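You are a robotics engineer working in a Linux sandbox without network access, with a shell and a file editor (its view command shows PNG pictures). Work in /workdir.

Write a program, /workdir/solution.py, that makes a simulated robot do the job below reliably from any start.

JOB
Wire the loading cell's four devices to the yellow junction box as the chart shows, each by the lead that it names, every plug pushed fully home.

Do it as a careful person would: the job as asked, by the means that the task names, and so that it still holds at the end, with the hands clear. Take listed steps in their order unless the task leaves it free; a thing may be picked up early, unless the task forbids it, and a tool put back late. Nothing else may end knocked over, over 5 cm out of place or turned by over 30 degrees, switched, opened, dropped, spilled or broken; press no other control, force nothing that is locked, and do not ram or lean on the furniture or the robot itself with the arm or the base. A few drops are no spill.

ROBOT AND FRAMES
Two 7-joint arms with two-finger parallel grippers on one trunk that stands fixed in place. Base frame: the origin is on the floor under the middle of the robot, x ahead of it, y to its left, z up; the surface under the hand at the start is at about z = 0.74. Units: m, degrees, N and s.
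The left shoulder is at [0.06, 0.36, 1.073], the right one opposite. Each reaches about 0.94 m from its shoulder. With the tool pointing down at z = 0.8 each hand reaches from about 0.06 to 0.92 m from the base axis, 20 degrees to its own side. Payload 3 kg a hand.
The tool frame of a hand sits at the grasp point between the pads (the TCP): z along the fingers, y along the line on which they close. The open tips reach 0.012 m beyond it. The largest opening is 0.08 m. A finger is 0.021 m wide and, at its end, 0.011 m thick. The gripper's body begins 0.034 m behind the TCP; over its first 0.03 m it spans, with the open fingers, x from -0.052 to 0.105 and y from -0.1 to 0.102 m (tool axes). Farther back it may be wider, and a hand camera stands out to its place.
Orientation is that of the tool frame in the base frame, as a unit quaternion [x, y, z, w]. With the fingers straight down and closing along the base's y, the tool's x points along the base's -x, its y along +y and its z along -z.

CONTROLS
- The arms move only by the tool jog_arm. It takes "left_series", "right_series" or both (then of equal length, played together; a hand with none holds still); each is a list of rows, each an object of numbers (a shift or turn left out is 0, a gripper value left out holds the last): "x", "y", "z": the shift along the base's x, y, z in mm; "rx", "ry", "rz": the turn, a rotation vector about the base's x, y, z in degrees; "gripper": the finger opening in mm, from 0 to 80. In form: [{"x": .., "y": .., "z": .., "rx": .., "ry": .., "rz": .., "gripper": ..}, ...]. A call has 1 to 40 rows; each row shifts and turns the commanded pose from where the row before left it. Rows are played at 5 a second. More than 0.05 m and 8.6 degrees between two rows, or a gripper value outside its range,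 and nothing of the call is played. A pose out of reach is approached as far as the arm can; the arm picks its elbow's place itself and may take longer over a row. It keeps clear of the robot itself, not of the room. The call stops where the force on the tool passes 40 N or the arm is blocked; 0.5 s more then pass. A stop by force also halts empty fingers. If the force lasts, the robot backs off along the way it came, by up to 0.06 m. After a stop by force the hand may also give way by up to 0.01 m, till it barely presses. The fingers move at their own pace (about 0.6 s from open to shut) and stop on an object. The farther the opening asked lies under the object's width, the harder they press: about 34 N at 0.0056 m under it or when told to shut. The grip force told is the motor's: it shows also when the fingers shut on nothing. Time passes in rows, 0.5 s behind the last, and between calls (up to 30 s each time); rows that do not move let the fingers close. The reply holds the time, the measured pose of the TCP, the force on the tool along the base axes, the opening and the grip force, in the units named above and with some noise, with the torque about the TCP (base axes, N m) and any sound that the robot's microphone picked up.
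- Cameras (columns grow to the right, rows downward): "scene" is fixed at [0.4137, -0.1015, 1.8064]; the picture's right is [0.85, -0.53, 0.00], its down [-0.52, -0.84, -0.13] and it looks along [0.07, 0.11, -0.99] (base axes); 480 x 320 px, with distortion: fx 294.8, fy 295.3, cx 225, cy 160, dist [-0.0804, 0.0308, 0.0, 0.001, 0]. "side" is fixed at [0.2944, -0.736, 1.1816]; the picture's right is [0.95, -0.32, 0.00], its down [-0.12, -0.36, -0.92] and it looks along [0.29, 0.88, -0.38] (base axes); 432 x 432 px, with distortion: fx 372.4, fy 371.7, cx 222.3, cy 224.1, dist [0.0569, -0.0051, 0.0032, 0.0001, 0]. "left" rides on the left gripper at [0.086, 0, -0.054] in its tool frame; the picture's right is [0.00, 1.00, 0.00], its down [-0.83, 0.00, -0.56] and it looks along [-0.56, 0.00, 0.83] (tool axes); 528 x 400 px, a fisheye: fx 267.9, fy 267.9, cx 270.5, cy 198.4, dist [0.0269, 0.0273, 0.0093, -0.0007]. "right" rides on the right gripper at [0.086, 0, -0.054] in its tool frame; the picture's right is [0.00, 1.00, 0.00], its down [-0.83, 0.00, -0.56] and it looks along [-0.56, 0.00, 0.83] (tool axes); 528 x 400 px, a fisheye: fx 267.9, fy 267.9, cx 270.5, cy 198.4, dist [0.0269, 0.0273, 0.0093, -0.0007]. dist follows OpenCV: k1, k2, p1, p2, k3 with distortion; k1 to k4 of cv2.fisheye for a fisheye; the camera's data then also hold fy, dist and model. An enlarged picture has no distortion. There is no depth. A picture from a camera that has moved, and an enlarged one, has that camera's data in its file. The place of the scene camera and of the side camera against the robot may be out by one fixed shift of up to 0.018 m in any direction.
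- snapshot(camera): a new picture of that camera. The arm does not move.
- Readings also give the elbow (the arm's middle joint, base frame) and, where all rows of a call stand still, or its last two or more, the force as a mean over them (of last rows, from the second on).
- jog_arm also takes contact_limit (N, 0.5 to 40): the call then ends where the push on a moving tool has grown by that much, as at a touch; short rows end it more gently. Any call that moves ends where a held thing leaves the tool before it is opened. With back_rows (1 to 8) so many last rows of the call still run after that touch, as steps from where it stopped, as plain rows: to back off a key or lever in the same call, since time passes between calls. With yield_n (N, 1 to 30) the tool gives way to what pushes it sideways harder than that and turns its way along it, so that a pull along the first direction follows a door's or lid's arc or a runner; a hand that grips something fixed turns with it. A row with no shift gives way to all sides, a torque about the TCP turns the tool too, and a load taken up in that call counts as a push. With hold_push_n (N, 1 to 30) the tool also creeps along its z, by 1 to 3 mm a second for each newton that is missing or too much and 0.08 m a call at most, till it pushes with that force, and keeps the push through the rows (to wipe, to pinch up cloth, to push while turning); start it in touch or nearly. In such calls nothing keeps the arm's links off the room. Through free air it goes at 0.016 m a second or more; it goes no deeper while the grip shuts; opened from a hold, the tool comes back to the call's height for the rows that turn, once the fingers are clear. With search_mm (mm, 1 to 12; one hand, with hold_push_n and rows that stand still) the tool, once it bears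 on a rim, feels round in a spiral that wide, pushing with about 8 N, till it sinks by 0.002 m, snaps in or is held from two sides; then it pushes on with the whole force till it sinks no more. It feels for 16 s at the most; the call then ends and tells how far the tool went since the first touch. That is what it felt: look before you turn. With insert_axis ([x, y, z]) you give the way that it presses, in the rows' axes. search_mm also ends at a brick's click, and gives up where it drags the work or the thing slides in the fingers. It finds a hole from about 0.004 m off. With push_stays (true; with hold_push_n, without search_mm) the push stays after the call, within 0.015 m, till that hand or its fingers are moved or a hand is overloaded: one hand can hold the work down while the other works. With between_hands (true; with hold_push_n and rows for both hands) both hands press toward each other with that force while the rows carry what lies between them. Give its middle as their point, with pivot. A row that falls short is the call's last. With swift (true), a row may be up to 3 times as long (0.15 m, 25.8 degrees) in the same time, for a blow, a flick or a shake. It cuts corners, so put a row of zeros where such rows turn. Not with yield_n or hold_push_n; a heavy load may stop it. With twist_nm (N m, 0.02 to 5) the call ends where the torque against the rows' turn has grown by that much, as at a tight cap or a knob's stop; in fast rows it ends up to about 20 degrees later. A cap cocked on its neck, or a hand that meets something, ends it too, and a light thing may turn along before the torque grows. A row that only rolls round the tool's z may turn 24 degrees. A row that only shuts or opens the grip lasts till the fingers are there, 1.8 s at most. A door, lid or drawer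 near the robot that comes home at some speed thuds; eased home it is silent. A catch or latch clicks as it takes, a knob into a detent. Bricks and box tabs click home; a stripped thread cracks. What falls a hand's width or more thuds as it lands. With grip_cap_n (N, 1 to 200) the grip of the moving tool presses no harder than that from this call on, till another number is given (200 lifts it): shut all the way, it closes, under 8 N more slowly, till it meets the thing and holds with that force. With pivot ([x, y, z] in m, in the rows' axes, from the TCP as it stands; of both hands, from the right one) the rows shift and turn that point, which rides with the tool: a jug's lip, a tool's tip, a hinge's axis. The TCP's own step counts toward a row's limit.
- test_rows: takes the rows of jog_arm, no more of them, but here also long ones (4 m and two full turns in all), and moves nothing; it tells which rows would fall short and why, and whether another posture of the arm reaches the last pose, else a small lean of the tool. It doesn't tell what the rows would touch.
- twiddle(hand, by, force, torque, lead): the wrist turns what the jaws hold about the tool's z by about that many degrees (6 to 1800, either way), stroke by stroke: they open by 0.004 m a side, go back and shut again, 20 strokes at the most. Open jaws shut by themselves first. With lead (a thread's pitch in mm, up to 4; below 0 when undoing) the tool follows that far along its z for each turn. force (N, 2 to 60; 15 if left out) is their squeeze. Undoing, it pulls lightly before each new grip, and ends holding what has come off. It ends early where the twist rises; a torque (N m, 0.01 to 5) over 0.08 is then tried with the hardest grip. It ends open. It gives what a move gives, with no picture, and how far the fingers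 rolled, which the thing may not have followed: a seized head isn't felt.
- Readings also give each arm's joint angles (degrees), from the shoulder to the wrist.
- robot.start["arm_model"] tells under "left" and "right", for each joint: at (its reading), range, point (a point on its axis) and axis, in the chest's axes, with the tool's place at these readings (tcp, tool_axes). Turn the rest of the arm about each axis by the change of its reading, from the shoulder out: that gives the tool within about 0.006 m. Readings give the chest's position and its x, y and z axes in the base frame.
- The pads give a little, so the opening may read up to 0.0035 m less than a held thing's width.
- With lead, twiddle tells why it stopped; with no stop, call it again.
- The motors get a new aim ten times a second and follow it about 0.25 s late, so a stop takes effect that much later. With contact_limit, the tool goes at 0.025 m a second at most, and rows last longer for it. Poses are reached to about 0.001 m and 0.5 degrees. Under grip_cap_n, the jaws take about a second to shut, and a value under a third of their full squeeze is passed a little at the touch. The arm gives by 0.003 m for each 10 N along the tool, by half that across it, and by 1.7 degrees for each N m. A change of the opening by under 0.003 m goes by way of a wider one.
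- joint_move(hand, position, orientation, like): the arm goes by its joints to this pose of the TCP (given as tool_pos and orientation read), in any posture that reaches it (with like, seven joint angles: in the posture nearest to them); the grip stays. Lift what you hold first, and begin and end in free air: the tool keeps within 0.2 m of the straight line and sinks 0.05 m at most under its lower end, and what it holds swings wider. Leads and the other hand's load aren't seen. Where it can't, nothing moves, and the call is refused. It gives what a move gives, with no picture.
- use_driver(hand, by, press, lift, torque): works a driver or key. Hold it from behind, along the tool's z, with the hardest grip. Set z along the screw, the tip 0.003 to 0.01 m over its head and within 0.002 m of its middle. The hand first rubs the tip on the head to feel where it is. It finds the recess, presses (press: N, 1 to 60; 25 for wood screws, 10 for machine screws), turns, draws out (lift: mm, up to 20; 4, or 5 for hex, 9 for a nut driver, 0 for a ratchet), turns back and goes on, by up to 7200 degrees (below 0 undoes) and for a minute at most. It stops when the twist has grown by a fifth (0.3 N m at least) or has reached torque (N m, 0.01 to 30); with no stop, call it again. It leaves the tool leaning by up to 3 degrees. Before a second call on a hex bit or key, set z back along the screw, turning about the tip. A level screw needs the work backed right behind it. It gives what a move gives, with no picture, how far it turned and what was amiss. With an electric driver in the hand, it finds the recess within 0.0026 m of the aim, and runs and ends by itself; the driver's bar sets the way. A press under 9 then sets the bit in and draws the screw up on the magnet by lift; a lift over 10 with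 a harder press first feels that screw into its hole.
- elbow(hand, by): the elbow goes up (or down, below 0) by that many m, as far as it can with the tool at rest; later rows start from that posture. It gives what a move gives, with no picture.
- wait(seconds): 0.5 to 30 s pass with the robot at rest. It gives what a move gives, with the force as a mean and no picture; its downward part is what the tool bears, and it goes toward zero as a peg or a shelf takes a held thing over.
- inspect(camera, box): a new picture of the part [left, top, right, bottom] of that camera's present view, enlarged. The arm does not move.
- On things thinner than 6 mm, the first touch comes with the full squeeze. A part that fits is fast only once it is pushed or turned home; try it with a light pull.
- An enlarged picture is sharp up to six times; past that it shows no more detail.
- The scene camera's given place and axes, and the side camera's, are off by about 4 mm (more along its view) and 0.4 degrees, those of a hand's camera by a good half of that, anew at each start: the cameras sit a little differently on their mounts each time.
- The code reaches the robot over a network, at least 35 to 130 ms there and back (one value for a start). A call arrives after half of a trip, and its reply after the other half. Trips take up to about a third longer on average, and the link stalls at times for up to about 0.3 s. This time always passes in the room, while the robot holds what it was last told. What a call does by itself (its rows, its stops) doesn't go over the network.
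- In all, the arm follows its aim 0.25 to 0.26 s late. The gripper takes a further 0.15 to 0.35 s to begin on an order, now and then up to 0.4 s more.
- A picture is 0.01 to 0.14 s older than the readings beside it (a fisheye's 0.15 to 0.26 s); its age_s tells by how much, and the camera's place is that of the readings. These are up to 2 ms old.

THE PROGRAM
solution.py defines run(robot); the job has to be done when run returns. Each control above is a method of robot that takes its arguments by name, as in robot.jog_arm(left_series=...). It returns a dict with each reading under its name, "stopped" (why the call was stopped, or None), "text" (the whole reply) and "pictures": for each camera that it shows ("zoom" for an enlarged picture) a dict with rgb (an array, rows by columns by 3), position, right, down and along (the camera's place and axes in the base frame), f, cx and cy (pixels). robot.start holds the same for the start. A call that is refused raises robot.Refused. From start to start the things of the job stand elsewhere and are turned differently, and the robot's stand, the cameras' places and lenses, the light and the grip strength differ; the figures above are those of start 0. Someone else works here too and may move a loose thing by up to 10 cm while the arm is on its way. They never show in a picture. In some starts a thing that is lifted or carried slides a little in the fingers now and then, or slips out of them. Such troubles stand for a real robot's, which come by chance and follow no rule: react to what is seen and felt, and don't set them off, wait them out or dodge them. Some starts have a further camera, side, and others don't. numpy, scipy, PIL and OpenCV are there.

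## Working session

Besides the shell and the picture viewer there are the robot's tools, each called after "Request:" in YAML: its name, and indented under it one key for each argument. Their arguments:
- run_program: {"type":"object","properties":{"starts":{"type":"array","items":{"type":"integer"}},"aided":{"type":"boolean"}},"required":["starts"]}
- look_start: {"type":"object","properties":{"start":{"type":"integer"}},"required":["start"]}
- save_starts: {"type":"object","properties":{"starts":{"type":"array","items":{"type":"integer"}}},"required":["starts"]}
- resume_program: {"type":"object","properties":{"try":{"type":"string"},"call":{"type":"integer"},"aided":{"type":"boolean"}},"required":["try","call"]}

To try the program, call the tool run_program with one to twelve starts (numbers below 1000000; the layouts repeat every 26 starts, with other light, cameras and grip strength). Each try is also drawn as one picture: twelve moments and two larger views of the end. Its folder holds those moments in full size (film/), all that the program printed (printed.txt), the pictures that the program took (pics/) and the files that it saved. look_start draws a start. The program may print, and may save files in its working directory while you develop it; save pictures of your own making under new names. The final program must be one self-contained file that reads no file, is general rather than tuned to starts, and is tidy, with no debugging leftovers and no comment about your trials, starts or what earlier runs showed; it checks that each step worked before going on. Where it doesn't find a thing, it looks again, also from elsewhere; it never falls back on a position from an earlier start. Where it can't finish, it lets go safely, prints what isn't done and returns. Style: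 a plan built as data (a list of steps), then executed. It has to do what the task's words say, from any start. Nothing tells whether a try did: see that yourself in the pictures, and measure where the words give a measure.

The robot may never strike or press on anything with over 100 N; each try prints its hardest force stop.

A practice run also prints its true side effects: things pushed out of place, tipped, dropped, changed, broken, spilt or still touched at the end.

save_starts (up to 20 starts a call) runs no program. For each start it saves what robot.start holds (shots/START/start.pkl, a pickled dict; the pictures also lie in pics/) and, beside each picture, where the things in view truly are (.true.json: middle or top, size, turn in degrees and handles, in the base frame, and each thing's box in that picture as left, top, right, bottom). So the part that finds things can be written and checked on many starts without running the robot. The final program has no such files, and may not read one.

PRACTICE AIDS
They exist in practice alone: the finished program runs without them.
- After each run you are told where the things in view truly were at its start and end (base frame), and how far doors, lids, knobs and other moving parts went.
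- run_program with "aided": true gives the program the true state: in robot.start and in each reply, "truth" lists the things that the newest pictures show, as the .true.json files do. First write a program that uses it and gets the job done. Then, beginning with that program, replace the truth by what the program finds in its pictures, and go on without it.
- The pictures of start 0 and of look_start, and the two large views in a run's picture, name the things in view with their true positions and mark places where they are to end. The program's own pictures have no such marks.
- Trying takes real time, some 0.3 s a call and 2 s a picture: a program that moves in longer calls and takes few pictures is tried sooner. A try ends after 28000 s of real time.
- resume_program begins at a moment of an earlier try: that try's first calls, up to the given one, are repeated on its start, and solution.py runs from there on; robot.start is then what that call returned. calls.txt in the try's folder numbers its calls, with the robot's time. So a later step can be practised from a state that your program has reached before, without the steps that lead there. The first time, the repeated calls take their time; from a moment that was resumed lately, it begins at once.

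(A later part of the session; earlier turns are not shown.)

View /workdir/tmp/a.png

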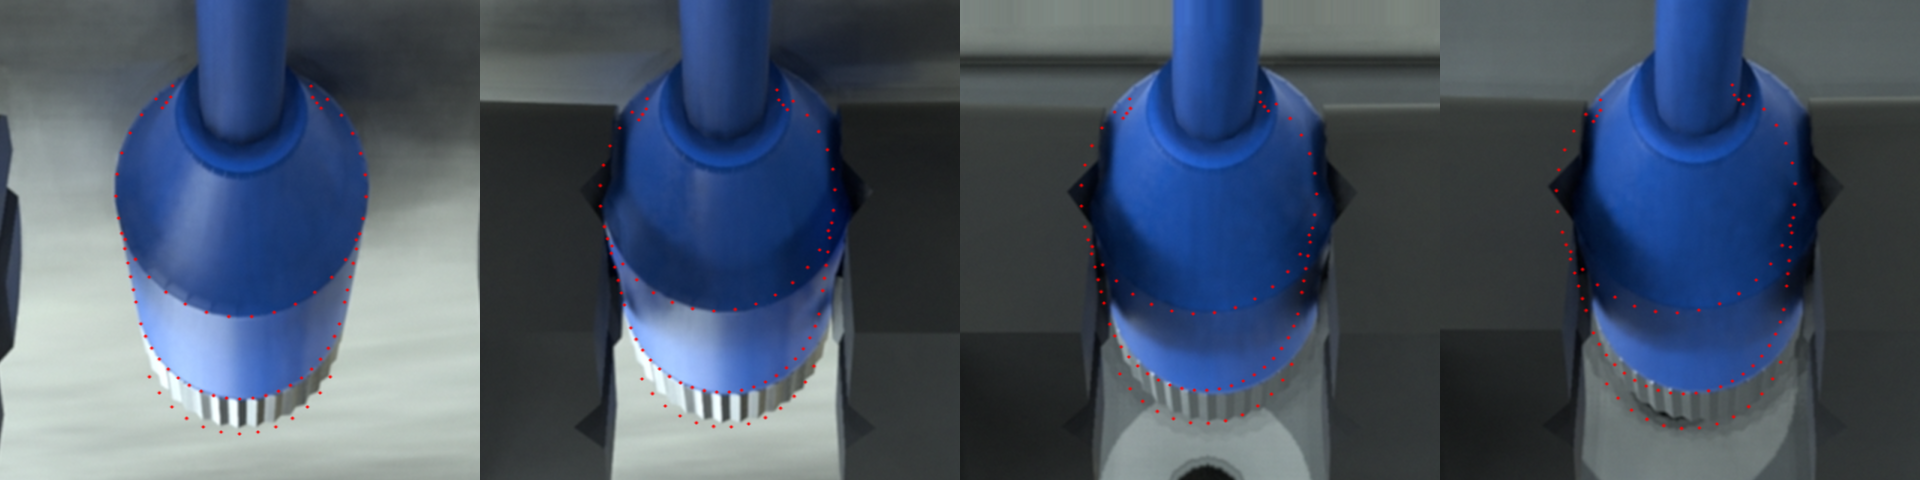

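```bash
cd /workdir && ls && wc -l src/* && cat src/a_head.py src/b_view.py src/c_sockets.py
```

```text
build.py
cam.py
core.py
dbg.py
dbg2.py
dev_rec.py
exp1.py
exp2.py
lib0.py
mont.py
pics
runs
shots
solution.py
src
start0
t_map.py
t_sock.py
tmp
   76 src/a_head.py
   54 src/b_view.py
  143 src/c_sockets.py
  129 src/d_plug.py
   86 src/e_leads.py
   88 src/m_arm.py
  576 total
"""Wires the loading cell's four devices to the junction box as the wiring chart shows.

The hand cameras find the sockets, read the chart and map the leads. The job is then laid out as a list of
steps, one for each plug, and each step picks its plug, lines it up by sight, pushes it home and checks it.
Lengths are in m and angles in degrees unless a name says otherwise.
"""
import itertools
from dataclasses import dataclass, field

import cv2
import numpy as np
from scipy import ndimage
from scipy.optimize import least_squares, linear_sum_assignment
from scipy.spatial.transform import Rotation

HANDS = {"left": 1, "right": -1}
UP = np.array([0.0, 0.0, 1.0])
TABLE_Z = 0.74

SOCKET_Z = TABLE_Z + 0.042
DISC_R = 0.009
HOLE_R = 0.003
PORT_PITCH = 0.042
PORTS = 6

# A plug's radius by the distance behind its nose: nut, barrel, shoulder and tail.
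PROFILE = [(0.0, 0.0074), (0.010, 0.007), (0.032, 0.007), (0.034, 0.0058), (0.044, 0.0033)]
NUT_LENGTH, PLUG_LENGTH, PIN_LENGTH = 0.010, 0.044, 0.010
CABLE_R = 0.0022
LIE_Z = TABLE_Z + 0.0073

# Body colours as a share of a light grey beside them, in red, green and blue.
PAINTS = {"yellow": (1.15, 0.92, 0.12), "red": (1.0, 0.22, 0.2), "blue": (0.2, 0.42, 1.0),
          "green": (0.2, 0.7, 0.3), "black": (0.22, 0.22, 0.22), "grey": (0.7, 0.7, 0.72)}
DEVICES = {"blue": "pocket sensor", "red": "door switch", "grey": "gripper valve", "black": "signal beacon"}
LEADS = ("blue", "green", "yellow", "black")


class Setback(Exception):
    """A step did not work out; the message says how."""


def unit(v):
    v = np.asarray(v, float)
    return v / np.linalg.norm(v, axis=-1, keepdims=True)


def heading(yaw, pitch=0.0):
    """The unit vector with this bearing and this rise."""
    a, b = np.radians(yaw), np.radians(pitch)
    return np.array([np.cos(a) * np.cos(b), np.sin(a) * np.cos(b), np.sin(b)])


def bearing(v):
    return float(np.degrees(np.arctan2(v[1], v[0])))


def rise(v):
    return float(np.degrees(np.arctan2(v[2], np.hypot(v[0], v[1]))))


def wrap(angle):
    return (angle + 180.0) % 360.0 - 180.0


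def stance(yaw=0.0, lean=0.0):
    """The tool pointing down with its camera facing along yaw, and leaning back by lean."""
    return Rotation.from_euler("yz", [180.0 - lean, yaw], degrees=True)


def paint_of(ratio, names):
    """The name of the paint nearest to a colour that is given as a share of light grey."""
    def feature(c):
        c = np.asarray(c, float) + 0.05
        return np.r_[3.0 * c / c.sum(), 0.6 * np.log(c.max())]
    return min(names, key=lambda n: np.linalg.norm(feature(ratio) - feature(PAINTS[n])))


# ---------------------------------------------------------------- pictures

class View:
    """An enlarged, undistorted picture with its camera's pose, put right by the mount's known error."""

    def __init__(self, picture, mount=None):
        self.rgb = np.asarray(picture["rgb"], np.float32)
        self.f, self.centre = float(picture["f"]), np.array([picture["cx"], picture["cy"]], float)
        self.told_place = np.array(picture["position"], float)
        self.told_axes = Rotation.from_matrix(np.array([picture[k] for k in ("right", "down", "along")]).T).as_matrix()
        self.correct(np.zeros(6) if mount is None else mount)

    def correct(self, mount):
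        """mount: the camera's true shift (m) and turn (rad) in its own axes."""
        self.place = self.told_place + self.told_axes @ mount[:3]
        self.axes = self.told_axes @ Rotation.from_rotvec(mount[3:]).as_matrix()

    def project(self, points):
        q = (np.asarray(points, float) - self.place) @ self.axes
        return q[..., :2] / np.maximum(q[..., 2:], 1e-4) * self.f + self.centre

    def depth(self, points):
        return (np.asarray(points, float) - self.place) @ self.axes[:, 2]

    def rays(self, pixels):
        xy = (np.asarray(pixels, float) - self.centre) / self.f
        return np.concatenate([xy, np.ones_like(xy[..., :1])], -1) @ self.axes.T

    def on_plane(self, pixels, point, normal):
        rays = self.rays(pixels)
        return self.place + rays * (np.dot(point - self.place, normal) / (rays @ normal))[..., None]

    def holds(self, points, margin=0.0):
        uv = self.project(points)
        limit = np.array(self.rgb.shape[1::-1]) - 1 - margin
        return np.all((uv >= margin) & (uv <= limit), -1) & (self.depth(points) > 0.01)

    def sample(self, pixels, image=None):
        """Colours at a two-dimensional array of pixel places."""
        pixels = np.asarray(pixels, np.float32)
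        return cv2.remap(self.rgb if image is None else image, pixels[..., 0], pixels[..., 1], cv2.INTER_LINEAR,
                         borderMode=cv2.BORDER_REPLICATE)

    def colours(self, points):
        return self.sample(self.project(points))


def peak_offset(values):
    """For each row of values, the column of its highest value, to a fraction."""
    k = np.clip(values.argmax(1), 1, values.shape[1] - 2)
    a, b, c = (values[np.arange(len(k)), k + d] for d in (-1, 0, 1))
    return k + np.clip(0.5 * (a - c) / np.minimum(a - 2 * b + c, -1e-6), -0.5, 0.5)


# ---------------------------------------------------------------- sockets

@dataclass
class Socket:
    name: str
    paint: str
    centre: np.ndarray
    yaw: float = 0.0

    @property
    def axis(self):
        """The way in."""
        return heading(self.yaw)

    def ring(self, radii, count, centre=None):
        """Points on the face round the hole: count bearings by the given radii."""
        a = np.linspace(0, 2 * np.pi, count, endpoint=False)
        spokes = np.outer(np.cos(a), heading(self.yaw + 90)) + np.outer(np.sin(a), UP)
        return (self.centre if centre is None else centre) + spokes[:, None] * np.asarray(radii)[None, :, None]


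def disc_scores(view, centres, yaw):
    """How much the picture looks like a dark hole in a plain light disc at each of a grid of centres."""
    grey = cv2.GaussianBlur(view.rgb.mean(2), (0, 0), 0.6)
    probe = Socket("", "", np.zeros(3), yaw)
    hole = np.mean([view.sample(view.project(centres + d), grey) for d in probe.ring([0.4 * HOLE_R], 4)[:, 0]], 0)
    disc = np.array([view.sample(view.project(centres + d), grey) for d in probe.ring([0.68 * DISC_R], 10)[:, 0]])
    low, high = disc.min(0), disc.max(0)
    return (low - hole - (high - low)) / (high + 10.0) * view.holds(centres, 8)


def face_colour(view, socket):
    """The colour beside and below a disc as a share of the disc's own, and how much it varies there."""
    disc = np.median(view.colours(socket.ring([0.68 * DISC_R], 16))[:, 0], 0) + 1.0
    beside = view.colours(socket.ring([1.45 * DISC_R], 16))[[0, 8, 9, 10, 11, 12, 13, 14, 15], 0] / disc
    colour = np.median(beside, 0)
    return colour, float(np.abs(beside - colour).max(1).mean())


def spot_sockets(view):
    """All likely sockets in a view from afar, as (score, socket)."""
    xs, ys = np.arange(0.45, 1.0, 0.001), np.arange(-0.65, 0.65, 0.001)
    centres = np.stack(np.broadcast_arrays(xs[:, None], ys[None, :], SOCKET_Z), -1)
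    score = disc_scores(view, centres, 0.0)
    spots = []
    for i, j in zip(*np.nonzero((score == ndimage.maximum_filter(score, 15)) & (score > 0.08))):
        socket = Socket("", "", centres[i, j].copy())
        colour, spread = face_colour(view, socket)
        if spread < 0.1 and colour.min() < 0.88:
            socket.paint = paint_of(colour, list(DEVICES) + ["yellow"])
            spots.append((float(score[i, j]), socket))
    return sorted(spots, key=lambda spot: -spot[0])


def find_sockets(views):
    """The box's ports, counted from its left end, and the devices' sockets, as far as the views show them."""
    spots = sorted((spot for view in views for spot in spot_sockets(view)), key=lambda spot: -spot[0])
    ports = []
    for _, socket in spots:
        if socket.paint == "yellow" and all(np.linalg.norm(socket.centre - p) > PORT_PITCH / 2 for p in ports):
            ports.append(socket.centre)
    for a, b in itertools.permutations(ports, 2):
        if a[1] > b[1] and abs(np.linalg.norm(b - a) - (PORTS - 1) * PORT_PITCH) < 0.015:
            row = np.linspace(a, b, PORTS)
            if all(min(np.linalg.norm(p - q) for q in ports) < 0.012 for p in row):
                break
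    else:
        return {}
    yaw = bearing(a - b) - 90
    found = {f"port {k + 1}": Socket(f"port {k + 1}", "yellow", p, yaw) for k, p in enumerate(row)}
    for _, socket in spots:
        name = DEVICES.get(socket.paint)
        if name and name not in found and abs((socket.centre - a) @ heading(yaw)) < 0.07:
            found[name] = Socket(name, socket.paint, socket.centre, yaw)
    return found


def disc_outline(view, socket, reach=0.008):
    """Pixels on the rim of the socket's disc, sought within reach of where it is expected; None if not seen."""
    steps = np.arange(-reach, reach + 1e-6, 0.0004)
    centres = socket.centre + steps[:, None, None] * UP + steps[None, :, None] * heading(socket.yaw + 90)
    score = disc_scores(view, centres, socket.yaw)
    if score.max() < 0.15:
        return None
    centre = centres[score > 0.7 * score.max()].mean(0)
    radii = np.linspace(0.72, 1.28, 29) * DISC_R
    for _ in range(2):
        rings = socket.ring(radii, 36, centre)
        if not view.holds(rings, 1).all():
            return None
        colours = view.colours(rings)
        contrast = np.median(colours[:, :4], (0, 1)) - np.median(colours[:, -4:], (0, 1))
        fall = -ndimage.gaussian_filter1d(colours @ unit(contrast), 2.0, 1, order=1, mode="nearest")
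        radius = np.interp(peak_offset(fall), np.arange(len(radii)), radii)
        spokes = socket.ring([1.0], 36, np.zeros(3))[:, 0]
        rim = centre + spokes * radius[:, None]
        good = (fall.max(1) > 0.4 * np.median(fall.max(1)))
        terms = np.c_[spokes @ heading(socket.yaw + 90), spokes[:, 2], np.ones(36)]
        for tolerance in (0.0012, 0.0006):
            fit = np.linalg.lstsq(terms[good], radius[good], rcond=None)[0]
            good &= np.abs(terms @ fit - radius) < tolerance
        if good.sum() < 24:
            return None
        centre = centre + fit[0] * heading(socket.yaw + 90) + fit[1] * UP
    return view.project(rim[good])


def adjust_sockets(sockets, sightings):
    """Fits the sockets and both cameras' mount errors to (hand, view, socket name, rim pixels) sightings.

    Returns the mount errors. The ports share one face; a device's face is drawn weakly toward that bearing.
    """
    names, hands = list(sockets), list(HANDS)
    start = np.array([s.centre for s in sockets.values()])
    is_port = np.array([s.paint == "yellow" for s in sockets.values()])
    views = {id(view): (hand, view) for hand, view, _, _ in sightings}

    def unpack(x):
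        mounts = dict(zip(hands, x[:12].reshape(2, 6) * ([0.0025] * 3 + [0.004] * 3)))
        each = x[13:].reshape(-1, 4)
        centres = start + each[:, :3] * 0.02
        row = bearing(centres[is_port][0] - centres[is_port][-1]) - 90
        for hand, view in views.values():
            view.correct(mounts[hand])
        return mounts, DISC_R + x[12] * 0.0003, centres, row + each[:, 3] * np.where(is_port, 0.0, 2.0)

    def misfit(x):
        _, radius, centres, yaws = unpack(x)
        errors = [x]
        for _, view, name, rim in sightings:
            k = names.index(name)
            spokes = view.on_plane(rim, centres[k], heading(yaws[k])) - centres[k]
            scale = min(1.0, view.f / view.depth(centres[k]) / 1500.0)
            errors.append((np.linalg.norm(spokes, axis=1) - radius) * scale / 0.0002)
        return np.concatenate(errors)

    fit = least_squares(misfit, np.zeros(13 + 4 * len(names)))
    mounts, _, centres, yaws = unpack(fit.x)
    for socket, centre, yaw in zip(sockets.values(), centres, yaws):
        socket.centre, socket.yaw = centre, float(yaw)
    return mounts
```

```bash
cd /workdir && cat src/d_plug.py src/e_leads.py src/m_arm.py
```

```text
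# ---------------------------------------------------------------- plugs

@dataclass
class Plug:
    """A plug's pose: nose is the middle of the nut's front face, and axis points along the pin."""
    lead: str
    nose: np.ndarray
    axis: np.ndarray
    score: float = 0.0

    @property
    def yaw(self):
        return bearing(self.axis)

    @property
    def middle(self):
        return self.nose - 0.021 * self.axis

    def moved(self, turn, shift):
        return Plug(self.lead, turn.apply(self.nose) + shift, turn.apply(self.axis), self.score)

    def nudged(self, x):
        """Shifted along, across and over its axis (m) and turned about its barrel in yaw and pitch."""
        side = unit(np.cross(UP, self.axis))
        over = np.cross(self.axis, side)
        axis = unit(self.axis + np.tan(np.radians(x[3])) * side + np.tan(np.radians(x[4])) * over)
        middle = self.middle + x[0] * self.axis + x[1] * side + x[2] * over
        return Plug(self.lead, middle + 0.021 * axis, axis, self.score)


def plug_contours(plug, eye):
    """Points on the plug's rims and flanks as seen from the eye, with each one's tangent and kind.

    Their number does not depend on the pose, so the same points can be followed while the pose is fitted.
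    """
    back = -plug.axis
    behind = (eye - plug.nose) @ back
    toward = eye - plug.nose - behind * back
    distance, toward = np.linalg.norm(toward), unit(toward)
    aside = np.cross(back, toward)

    def spokes(angles):
        return np.outer(np.cos(angles), toward) + np.outer(np.sin(angles), aside)

    points, tangents, kinds = [], [], []
    for kind, (s, radius), degrees in (("nut", PROFILE[0], np.linspace(-60, 60, 13)),
                                       ("joint", PROFILE[1], np.linspace(-70, 70, 21)),
                                       ("shoulder", PROFILE[2], np.linspace(-175, 175, 36))):
        points.append(plug.nose + s * back + radius * spokes(np.radians(degrees)))
        tangents.append(spokes(np.radians(degrees + 90)))
        kinds += [kind] * len(degrees)
    for (s0, r0), (s1, r1) in (PROFILE[1:3], PROFILE[3:5]):
        slope = (r0 - r1) / (s1 - s0)
        limb = np.arccos(np.clip((r0 - (behind - s0) * slope) / distance, -1, 1))
        for spoke in spokes(np.array([limb, -limb])):
            a, b = plug.nose + s0 * back + r0 * spoke, plug.nose + s1 * back + r1 * spoke
            points.append(np.linspace(a, b, 8)[1:-1])
            tangents.append(np.tile(unit(b - a), (6, 1)))
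            kinds += ["flank"] * 6
    return np.vstack(points), np.vstack(tangents), np.array(kinds)


def in_plain_sight(plug, eye, points):
    """Which of the points on the plug are hidden neither by the plug nor by the start of its cable."""
    way = points[:, None] + unit(eye - points)[:, None] * np.linspace(0.002, 0.06, 30)[None, :, None]
    s = (plug.nose - way) @ plug.axis
    off = np.linalg.norm(way - plug.nose + s[..., None] * plug.axis, axis=2)
    radius = np.interp(s, *np.array(PROFILE + [(PLUG_LENGTH + 1e-4, 1.5 * CABLE_R)]).T, left=0)
    return np.all(off > radius - 0.00005, 1)


def fit_plug(view, guess, spread, starts):
    """Fits the plug's outline to the picture's edges.

    spread: how far the guess may be off, in the order of Plug.nudged. starts: nudges to begin from.
    The score of the result is the share of the outline that lies on an edge.
    """
    blur = max(1.0, 0.00012 * view.f / view.depth(guess.middle))
    tones = cv2.GaussianBlur(np.log(view.rgb + 25.0), (0, 0), blur)
    slopes = np.dstack([cv2.Sobel(tones, cv2.CV_32F, *d, scale=blur / 8) for d in ((1, 0), (0, 1))])
    spread = np.asarray(spread, float)

    def outline(x):
        plug = guess.nudged(x)
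        points, tangents, kinds = plug_contours(plug, view.place)
        uv = view.project(points)
        along = unit(view.project(points + 1e-4 * tangents) - uv)
        return uv, along[:, ::-1] * [1, -1], in_plain_sight(plug, view.place, points) & view.holds(points, 3), kinds

    def edges(uv, normals, offsets):
        """How sharp an edge that runs with the outline lies at each offset from each of its points."""
        pixels = uv[:, None] + normals[:, None] * offsets[None, :, None]
        gx, gy = view.sample(pixels, slopes[..., :3]), view.sample(pixels, slopes[..., 3:])
        nx, ny = normals[:, 0, None, None], normals[:, 1, None, None]
        across, along = np.linalg.norm(gx * nx + gy * ny, axis=2), np.linalg.norm(gx * ny - gy * nx, axis=2)
        return np.maximum(across - 0.5 * along, 0)

    def merit(x, slack):
        uv, normals, shown, _ = outline(x)
        sharp = edges(uv, normals, np.linspace(-slack, slack, 5) * blur).max(1)
        return float((sharp / (sharp + 0.04))[shown].sum() / (0.7 * shown.sum() + 20))

    def refine(x):
        for reach in (7, 4, 2.5, 2.5):
            uv, normals, shown, _ = outline(x)
            offsets = np.linspace(-reach, reach, 29) * blur
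            sharp = edges(uv, normals, offsets)
            found = np.interp(peak_offset(sharp * np.exp(-0.7 * (offsets / offsets[-1]) ** 2)), np.arange(29), offsets)
            trust = shown * sharp.max(1) / (sharp.max(1) + 0.04)
            effect = np.array([((view.project(plug_contours(guess.nudged(x + 0.01 * d), view.place)[0]) - uv)
                                * normals).sum(1) * 100 for d in np.diag(spread)]).T
            step = np.zeros(5)
            for scale in (0.6 * reach, 0.4 * reach, 0.3 * reach):
                weight = trust / (1 + ((found - effect @ step) / (scale * blur)) ** 2) ** 2 / blur ** 2
                step = np.linalg.solve(effect.T @ (effect * weight[:, None]) + np.eye(5),
                                       effect.T @ (found * weight) - x / spread)
            x = x + step * spread
        return x

    def doubt(x):
        return 0.004 * np.sum((x / spread) ** 2)

    ranked = sorted((np.asarray(x, float) for x in starts), key=lambda x: doubt(x) - merit(x, 3.0))
    best = max(map(refine, [np.zeros(5)] + ranked[:8]), key=lambda x: merit(x, 0.7) - doubt(x))
    plug = guess.nudged(best)
    plug.score = merit(best, 0.7)
    return plug


# ---------------------------------------------------------------- leads on the table

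class TableMap:
    """The table seen from straight above, with the colour of the lead that covers each cell."""

    def __init__(self, view, low, high, cell, visible):
        self.low, self.cell = np.array(low[:2], float), cell
        xs, ys = (np.arange(low[k], high[k], cell) for k in (0, 1))
        points = np.stack(np.broadcast_arrays(xs[:, None], ys[None, :], LIE_Z), -1)
        rgb = view.colours(points) + 1.0
        self.seen = view.holds(points, 1) & visible(view, points)
        self.shade = self.on_table(rgb)
        total = self.shade.sum(2) + 0.1
        red, green, blue = np.moveaxis(self.shade / total[..., None], 2, 0)
        self.leads = {"blue": blue - red > 0.17,
                      "green": (green - np.maximum(red, blue) > 0.1),
                      "yellow": (green - blue > 0.17) & (red - blue > 0.2) & (red < 1.45 * green)}
        coloured = np.any(list(self.leads.values()), 0)
        self.leads["black"] = (self.shade.max(2) < 0.43) & ~coloured
        for name in self.leads:
            self.leads[name] &= self.seen
        self.clutter = np.any(list(self.leads.values()), 0)

    def on_table(self, rgb):
        """Colours as a share of the bare table's there. Cells off the table's edges count as not seen."""
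        hue = rgb / rgb.sum(2, keepdims=True)
        greyish = self.seen & (np.ptp(hue, axis=2) < 0.12) & (rgb.mean(2) > 0.5 * np.median(rgb[self.seen]))
        if greyish.sum() < 100:
            self.seen[:] = False
            return np.ones_like(rgb)
        cast = np.median(hue[greyish], 0)
        bare = greyish & (np.abs(hue - cast).max(2) < 0.035)
        size = int(0.02 / self.cell) | 1
        solid = cv2.morphologyEx(bare.astype(np.uint8), cv2.MORPH_OPEN, np.ones((size // 2, size // 2), np.uint8))
        labels, _ = ndimage.label(cv2.dilate(solid, np.ones((size * 2, size * 2), np.uint8)))
        largest = labels == np.bincount(labels[labels > 0], minlength=2).argmax()
        top = np.zeros(bare.shape, np.uint8)
        if (largest & (solid > 0)).any():
            cv2.fillConvexPoly(top, cv2.convexHull(np.argwhere(largest & (solid > 0))[:, ::-1].astype(np.int32)), 1)
        self.seen &= top > 0
        balanced = rgb / (3 * cast)
        grey = np.where(self.seen & bare, balanced.mean(2), 0).astype(np.float32)
        light = cv2.morphologyEx(cv2.blur(grey, (3, 3)), cv2.MORPH_CLOSE, np.ones((size * 2, size * 2), np.uint8))
        return balanced / np.maximum(cv2.blur(light, (size, size)), 0.4 * np.median(grey[bare & self.seen]))[..., None]

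    def at(self, layer, points):
        """A layer's values under the points; 0 outside the map."""
        index = (np.asarray(points)[..., :2] - self.low) / self.cell
        return ndimage.map_coordinates(layer.astype(np.float32), np.moveaxis(index, -1, 0), order=1)

    def places(self, mask):
        return self.low + np.argwhere(mask) * self.cell

    def plugs(self, lead):
        """The plugs of this colour that lie on the table, the clearest first."""
        mask = self.leads[lead].astype(np.float32)
        bulk = ndimage.uniform_filter(mask, int(0.011 / self.cell) | 1)
        labels, count = ndimage.label(bulk > 0.72)
        along, across = np.meshgrid(np.arange(-0.056, 0.0101, 0.002), np.arange(-0.012, 0.0121, 0.002))
        radius = np.interp(-along, *np.array(PROFILE[1:] + [(PLUG_LENGTH + 1e-4, CABLE_R)]).T)
        inside = (np.abs(across) < radius - 0.0005) & (along < -NUT_LENGTH)
        outside = (np.abs(across) > radius + 0.0015) | (along > -NUT_LENGTH + 0.002)
        nut = (np.abs(across) < 0.006) & (along > -NUT_LENGTH + 0.002) & (along < 0.004)
        weight = inside / inside.sum() - 0.7 * outside / outside.sum() - 0.3 * nut / nut.sum()
        found = []
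        for middle in ndimage.center_of_mass(bulk > 0.72, labels, range(1, count + 1)):
            def best_of(yaws, shifts):
                c, s = np.cos(np.radians(yaws))[:, None, None, None], np.sin(np.radians(yaws))[:, None, None, None]
                u, v = along + 0.022 + shifts[:, 0, None, None], across + shifts[:, 1, None, None]
                spot = self.low + np.array(middle) * self.cell
                score = (self.at(mask, spot + np.stack([u * c - v * s, u * s + v * c], -1)) * weight).sum((2, 3))
                i, j = np.unravel_index(score.argmax(), score.shape)
                nose = np.r_[spot, LIE_Z] + heading(yaws[i]) * (0.022 + shifts[j, 0]) + heading(yaws[i] + 90) * shifts[j, 1]
                return float(score[i, j]), Plug(lead, nose, heading(yaws[i]))
            _, rough = best_of(np.arange(0.0, 360, 10), np.array(list(itertools.product(
                np.arange(-0.009, 0.0091, 0.003), (-0.002, 0, 0.002)))))
            found.append(best_of(rough.yaw + np.arange(-10.0, 11, 2.5), np.array(list(itertools.product(
                np.arange(-0.01, 0.0101, 0.001), np.arange(-0.003, 0.0031, 0.001))))))
        plugs = []
        for score, plug in sorted(found, key=lambda item: -item[0]):
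            if score > 0.5 and all(np.linalg.norm(plug.middle - other.middle) > 0.012 for other in plugs):
                plug.score = score
                plugs.append(plug)
        return plugs


# ---------------------------------------------------------------- arms

class Arm:
    """One arm with its camera. It keeps the pose last asked of it, since rows are steps from there."""

    def __init__(self, robot, side):
        self.robot, self.side = robot, side
        self.reply = robot.start
        self.aim, self.aim_turn = self.place, self.turn
        self.mount = np.zeros(6)
        self.lens = robot.start["pictures"][side]
        camera = View(self.lens)
        self.eye = self.turn.inv().apply(camera.place - self.place)
        self.eye_axes = self.turn.inv().as_matrix() @ camera.axes

    def read(self, name):
        return self.reply[f"{self.side}_{name}"]

    @property
    def place(self):
        return np.array(self.read("tool_pos"), float)

    @property
    def turn(self):
        return Rotation.from_quat(self.read("orientation"))

    @property
    def force(self):
        return np.array(self.read("contact_force"), float)

    def rows(self, poses, step, turn_step=8.0):
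        """Rows that lead through the poses, each a place and a turn."""
        rows, (place, turn) = [], (self.aim, self.aim_turn)
        for next_place, next_turn in poses:
            shift, swing = np.asarray(next_place) - place, (next_turn * turn.inv()).as_rotvec(degrees=True)
            count = int(np.ceil(max(np.linalg.norm(shift) / step, np.linalg.norm(swing) / turn_step, 1e-6)))
            values = np.r_[shift * 1000, swing] / count
            rows += [dict(zip(("x", "y", "z", "rx", "ry", "rz"), map(float, values))) for _ in range(count)]
            place, turn = np.asarray(next_place, float), next_turn
        return rows

    def follow(self, poses, opening=None, step=0.04, rest=0, **options):
        """Moves through the poses and rests for some rows; tells whether it got to the last one."""
        rows = self.rows(poses, step) + [{"x": 0.0} for _ in range(rest)]
        if opening is not None:
            rows[0]["gripper"] = opening * 1000
        self.aim, self.aim_turn = np.array(poses[-1][0], float), poses[-1][1]
        for k in range(0, len(rows), 40):
            self.reply = self.robot.jog_arm(**{f"{self.side}_series": rows[k:k + 40]}, **options)
            if self.reply["stopped"]:
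                break
        arrived = (not self.reply["stopped"] and np.linalg.norm(self.place - self.aim) < 0.008
                   and (self.turn * self.aim_turn.inv()).magnitude() < 0.05)
        if not arrived:
            self.aim, self.aim_turn = self.place, self.turn
        return arrived

    def move(self, place, turn=None, **options):
        return self.follow([(place, self.aim_turn if turn is None else turn)], **options)

    def grip(self, opening):
        self.reply = self.robot.jog_arm(**{f"{self.side}_series": [{"gripper": opening * 1000}, {"x": 0.0}]})

    def reaches(self, poses):
        rows = self.rows(poses, 0.15, 30.0)[:40]
        return not any("fall short" in key for key in self.robot.test_rows(**{f"{self.side}_series": rows}))

    def viewpoint(self, target, distance, yaw, lean, off_axis=0.0):
        """The pose from which the camera has the target that far away, off_axis short of its middle."""
        turn = stance(yaw, lean)
        sight = self.eye_axes @ [0.0, -np.sin(np.radians(off_axis)), np.cos(np.radians(off_axis))]
        return np.asarray(target) - turn.apply(self.eye + sight * distance), turn

    def look(self, target, radius):
        """An enlarged picture of what lies within radius of the target."""
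        axes = self.turn.as_matrix() @ self.eye_axes
        q = (np.asarray(target) - self.place - self.turn.apply(self.eye)) @ axes
        half = radius / np.linalg.norm(q) * (1 + (q[0] ** 2 + q[1] ** 2) / q[2] ** 2)
        corners = np.array([[[q[0] / q[2] + i * half, q[1] / q[2] + j * half, 1.0]] for i in (-1, 1) for j in (-1, 1)])
        lens = self.lens
        matrix = np.array([[lens["f"], 0, lens["cx"]], [0, lens["fy"], lens["cy"]], [0, 0, 1.0]])
        uv = cv2.fisheye.projectPoints(corners, np.zeros(3), np.zeros(3), matrix, np.array(lens["dist"], float))[0]
        uv = np.clip(uv.reshape(2, 2, 2), 0, lens["rgb"].shape[1::-1])
        box = [uv[0, :, 0].max(), uv[:, 0, 1].max(), uv[1, :, 0].min(), uv[:, 1, 1].min()]
        reply = self.robot.inspect(camera=self.side, box=[int(round(v)) for v in box])
        return View(reply["pictures"]["zoom"], self.mount)
```

```bash
cd /workdir && cat build.py dev_rec.py exp1.py exp2.py dbg2.py mont.py t_map.py
```

```text
import glob,sys,os
parts=sorted(glob.glob('/workdir/src/[a-y]_*.py'))
s=''.join(open(p).read() for p in parts)
open('/workdir/core.py','w').write(s)
extra=''.join(open(p).read() for p in sys.argv[1:])
if sys.argv[1:]: open('/workdir/solution.py','w').write(s+extra)


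import pickle, traceback
class Rec:
    """dev: records every call"""
    def __init__(s, robot):
        s.r=robot; s.start=robot.start; s.Refused=robot.Refused; s.calls=[('start',{},robot.start)]; s.log=open('log.txt','w')
    def __getattr__(s,name):
        def f(**kw):
            r=getattr(s.r,name)(**kw); s.calls.append((name,kw,r)); 
            if name not in('inspect','snapshot','test_rows'):
                h='left' if ('left_series' in kw or kw.get('hand')=='left') else 'right'
                extra={k:v for k,v in r.items() if not k.startswith(('left','right','chest')) and k not in('text','pictures','truth','clock','stopped')}
                s.say(f"  #{len(s.calls)-1} t={r.get('clock')} {name} {h} n={len(kw.get(h+'_series',[]))} { {k:v for k,v in kw.items() if 'series' not in k} or ''} p={r.get(h+'_tool_pos')} F={r.get(h+'_contact_force')} T={r.get(h+'_ft_torque')} o={r.get(h+'_opening')} j={[round(x) for x in r.get(h+'_joint angles',[])]} {r['stopped'] or ''} {extra or ''}")
            else: s.say(f"  #{len(s.calls)-1} {name} {kw.get('camera','')} {r['text'] if name=='test_rows' else ''}")
            return r
        return f
    def say(s,*a):
        print(*a,file=s.log,flush=True)
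    def save(s):
        pickle.dump(s.calls,open('calls.pkl','wb'))
def survey(R):
    arms={h:Arm(R,h) for h in HANDS}
    far=[]
    for h,a in arms.items():
        a.move([0.45,0.21*HANDS[h],1.05],stance(0,20),rest=2)
        far.append((h,a.look([0.70,0.21*HANDS[h],0.78],0.3)))
    S=find_sockets([v for _,v in far])
    sight=[]
    def note(h,v):
        for s in S.values():
            if v.holds(s.centre,5):
                rim=disc_outline(v,s)
                if rim is not None: sight.append((h,v,s.name,rim))
    for h,v in far: note(h,v)
    order=sorted(S.values(),key=lambda s:s.centre[1])
    for h,a in arms.items():
        own=order[:5] if h=='right' else order[-5:]
        mid=(own[0].centre+own[-1].centre)/2
        for yaw,lean,dist in((30,25,0.3),(0,-5,0.3),(-30,25,0.3),(0,22,0.24)):
            a.move(*a.viewpoint(mid,dist,yaw*HANDS[h],lean,3),rest=2)
            note(h,a.look(mid,0.18))
        a.move([0.40,0.42*HANDS[h],1.05],stance(0,10))
    M=adjust_sockets(S,sight)
    for h,a in arms.items(): a.mount=M[h]
    return arms,S,sight
def truth(R):
    r=R.snapshot(camera='scene')
    return r['truth']
def plugs(T,col):
    return sorted([(np.array(t['centre'])+0.017*heading(t['yaw']+90),t['yaw']+90,t['tilt']) for t in T if t['name']==col+' plug'],key=lambda p:p[0][1])
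def fine(a,p,turn=None,n=2):
    a.move(p,turn,step=0.02)
    for i in range(n):
        e=p-a.place
        if np.linalg.norm(e)<0.0005: break
        a.move(a.aim+0.8*e)
def run(robot):
    R=Rec(robot)
    try:
        arms,S,sight=survey(R)
        pickle.dump(({h:a.mount for h,a in arms.items()},{k:(s.centre,s.yaw,s.paint) for k,s in S.items()}),open('S.pkl','wb'))
        a=arms['right']; s=S['gripper valve']
        nose,yaw,_=plugs(robot.start['truth'],'blue')[1]; nose[2]=0.7474
        L=20; BACK=0.029; HIGH=0.0082
        g=nose-heading(yaw)*BACK+UP*HIGH
        a.move(g+UP*0.08,stance(yaw,L),opening=0.03,rest=2); a.look(nose,0.06)
        fine(a,g); a.look(nose-heading(yaw)*0.015,0.025)
        a.grip(0); a.look(nose-heading(yaw)*0.015,0.025)
        a.move(g+UP*0.04,step=0.02)
        h=s.centre-s.axis*BACK+UP*HIGH
        a.move(h-s.axis*0.03-UP*0.008,stance(s.yaw,L),step=0.02,rest=2); a.look(s.centre-s.axis*0.035,0.025)
        R.say(plugs(truth(R),'blue'))
        fine(a,h-s.axis*0.013); a.look(s.centre-s.axis*0.025,0.025)
        R.inspect(camera='side',box=[250,240,330,300])
        for k in range(18):
            a.move(a.aim+s.axis*0.001,rest=2)
            R.say('   depth',round((a.place-h)@s.axis*1e3,1),a.force)
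            if a.force@s.axis<-22: break
        R.say(a.reply['text'])
        a.look(s.centre-s.axis*0.015,0.025)
        R.say(plugs(truth(R),'blue'))
        for k in range(14):
            a.move(a.aim-s.axis*0.001,rest=2)
            R.say('   depth',round((a.place-h)@s.axis*1e3,1),a.force)
        R.say(plugs(truth(R),'blue'))
    finally: R.save()
from core import *
import pickle
from mont import mont
def loadrun(d):
    C=pickle.load(open(d+'/calls.pkl','rb'))
    M,S=pickle.load(open(d+'/S.pkl','rb'))
    S={k:Socket(k,p,c,y) for k,(c,y,p) in S.items()}
    def V(i): 
        return View(C[i][2]['pictures']['zoom'],M.get(C[i][1]['camera']))
    return C,M,S,V
def crop(v,P,half,sc):
    c=v.project(P); A=np.array([[sc,0,half*sc-c[0]*sc],[0,sc,half*sc-c[1]*sc]])
    im=cv2.warpAffine(v.rgb[:,:,::-1].astype(np.uint8),A,(int(2*half*sc),)*2,flags=cv2.INTER_CUBIC)
    def line(pts,col=(0,0,255),closed=True):
        q=(v.project(pts)@A[:,:2].T+A[:,2])
        cv2.polylines(im,[np.round(q*16).astype(np.int32)],closed,col,1,cv2.LINE_AA,4)
    return im,line
def drawplug(v,plug,sc=1,half=None):
    im=cv2.resize(v.rgb[:,:,::-1].astype(np.uint8),None,fx=sc,fy=sc,interpolation=cv2.INTER_CUBIC)
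    pts,_,k=plug_contours(plug,v.place); ok=in_plain_sight(plug,v.place,pts)
    for p,o in zip((v.project(pts)+0.5)*sc-0.5,ok):
        if o: cv2.circle(im,tuple(np.round(p*16).astype(int)),16,(0,0,255),-1,cv2.LINE_AA,4)
    if half:
        c=(v.project(plug.middle)*sc).astype(int); im=cv2.getRectSubPix(im,(2*half,2*half),(float(c[0]),float(c[1])))
    return im
def pose(C,i,h):
    r=C[i][2]; return np.array(r[h+'_tool_pos']),Rotation.from_quat(r[h+'_orientation'])
import sys,cv2,numpy as np
def mont(files,cols,out,scale=1.0,labels=None):
    ims=[cv2.imread(f) if isinstance(f,str) else f for f in files]
    ims=[cv2.resize(i,None,fx=scale,fy=scale,interpolation=cv2.INTER_AREA if scale<1 else cv2.INTER_CUBIC) for i in ims]
    h=max(i.shape[0] for i in ims);w=max(i.shape[1] for i in ims)
    rows=(len(ims)+cols-1)//cols
    M=np.zeros((rows*h,cols*w,3),np.uint8)
    for k,i in enumerate(ims):
        r,c=divmod(k,cols);M[r*h:r*h+i.shape[0],c*w:c*w+i.shape[1]]=i
        if labels: cv2.putText(M,str(labels[k]),(c*w+4,r*h+18),0,0.6,(0,0,255),2)
    cv2.imwrite(out,M)
if __name__=='__main__':
    import os
    fs=sys.argv[4:]
    mont(fs,int(sys.argv[2]),sys.argv[1],float(sys.argv[3]),[os.path.basename(f)[:-4] if 'shots' not in f else f.split('/')[1] for f in fs])
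from core import *
import pickle,glob,time,json
from mont import mont
np.set_printoptions(precision=3,suppress=True,linewidth=200)
COL=dict(blue=(255,80,0),green=(0,200,0),yellow=(0,220,255),black=(0,0,0))
def draw(m,plugs=(),sc=1):
    im=np.clip(m.shade[:,:,::-1]*200,0,255).astype(np.uint8); im[~m.seen]//=3
    b=np.full_like(im,255); b[~m.seen]=128
    for k,c in COL.items(): b[m.leads[k]]=c
    out=[]
    for i in (im,b):
        i=np.ascontiguousarray(i)
        for p in plugs:
            q=[((x[:2]-m.low)/m.cell)[::-1].round().astype(int) for x in(p.nose,p.nose+0.02*p.axis)]
            cv2.line(i,tuple(q[0]),tuple(q[1]),(0,0,255),2)
        out.append(i[::-1,::-1])
    return np.vstack(out)
def vis(face):
    def f(view,pts):
        q=(pts-view.place)@view.axes
        return (pts[...,0]<face-0.006)&((q[...,1]/q[...,2]<0.27)|(np.abs(q[...,0]/q[...,2])<0.3))
    return f
if __name__=='__main__':
  ims=[]
  for d in sorted(glob.glob('runs/006_start*')):
    out=pickle.load(open(d+'/out.pkl','rb')); s=int(d.split('start')[1])
    T={}
    for f in glob.glob(f'shots/{s}/pics/*.true.json'):
        for t in json.load(open(f))['things']:
            if 'plug' in t['name']: T[tuple(t['centre'])]=t
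    F=find_sockets([View(out[k][1]['pictures']['zoom']) for k in (1,3)]); face=F['port 1'].centre[0]
    res=[];t0=time.time()
    for k in (5,7):
        v=View(out[k][1]['pictures']['zoom'])
        m=TableMap(v,(face-0.42,v.place[1]-0.33),(face,v.place[1]+0.33),0.001,vis(face))
        P=[p for l in LEADS for p in m.plugs(l)]
        for p in P:
            c=p.nose-0.017*p.axis; t=min(T.values(),key=lambda t:np.linalg.norm(c-t['centre']))
            res.append('%s%s %.2f %.0f/%.0f'%('' if t['name'].startswith(p.lead) else 'BAD',p.lead[:3],p.score,1e3*np.linalg.norm(c-t['centre']),wrap(p.yaw-t['yaw']-90)))
        if s in(13,2,22): ims.append(draw(m,P))
    print(s,'%.1fs'%(time.time()-t0),' | '.join(res))
  mont(ims[:3],3,'tmp/a.png')
```

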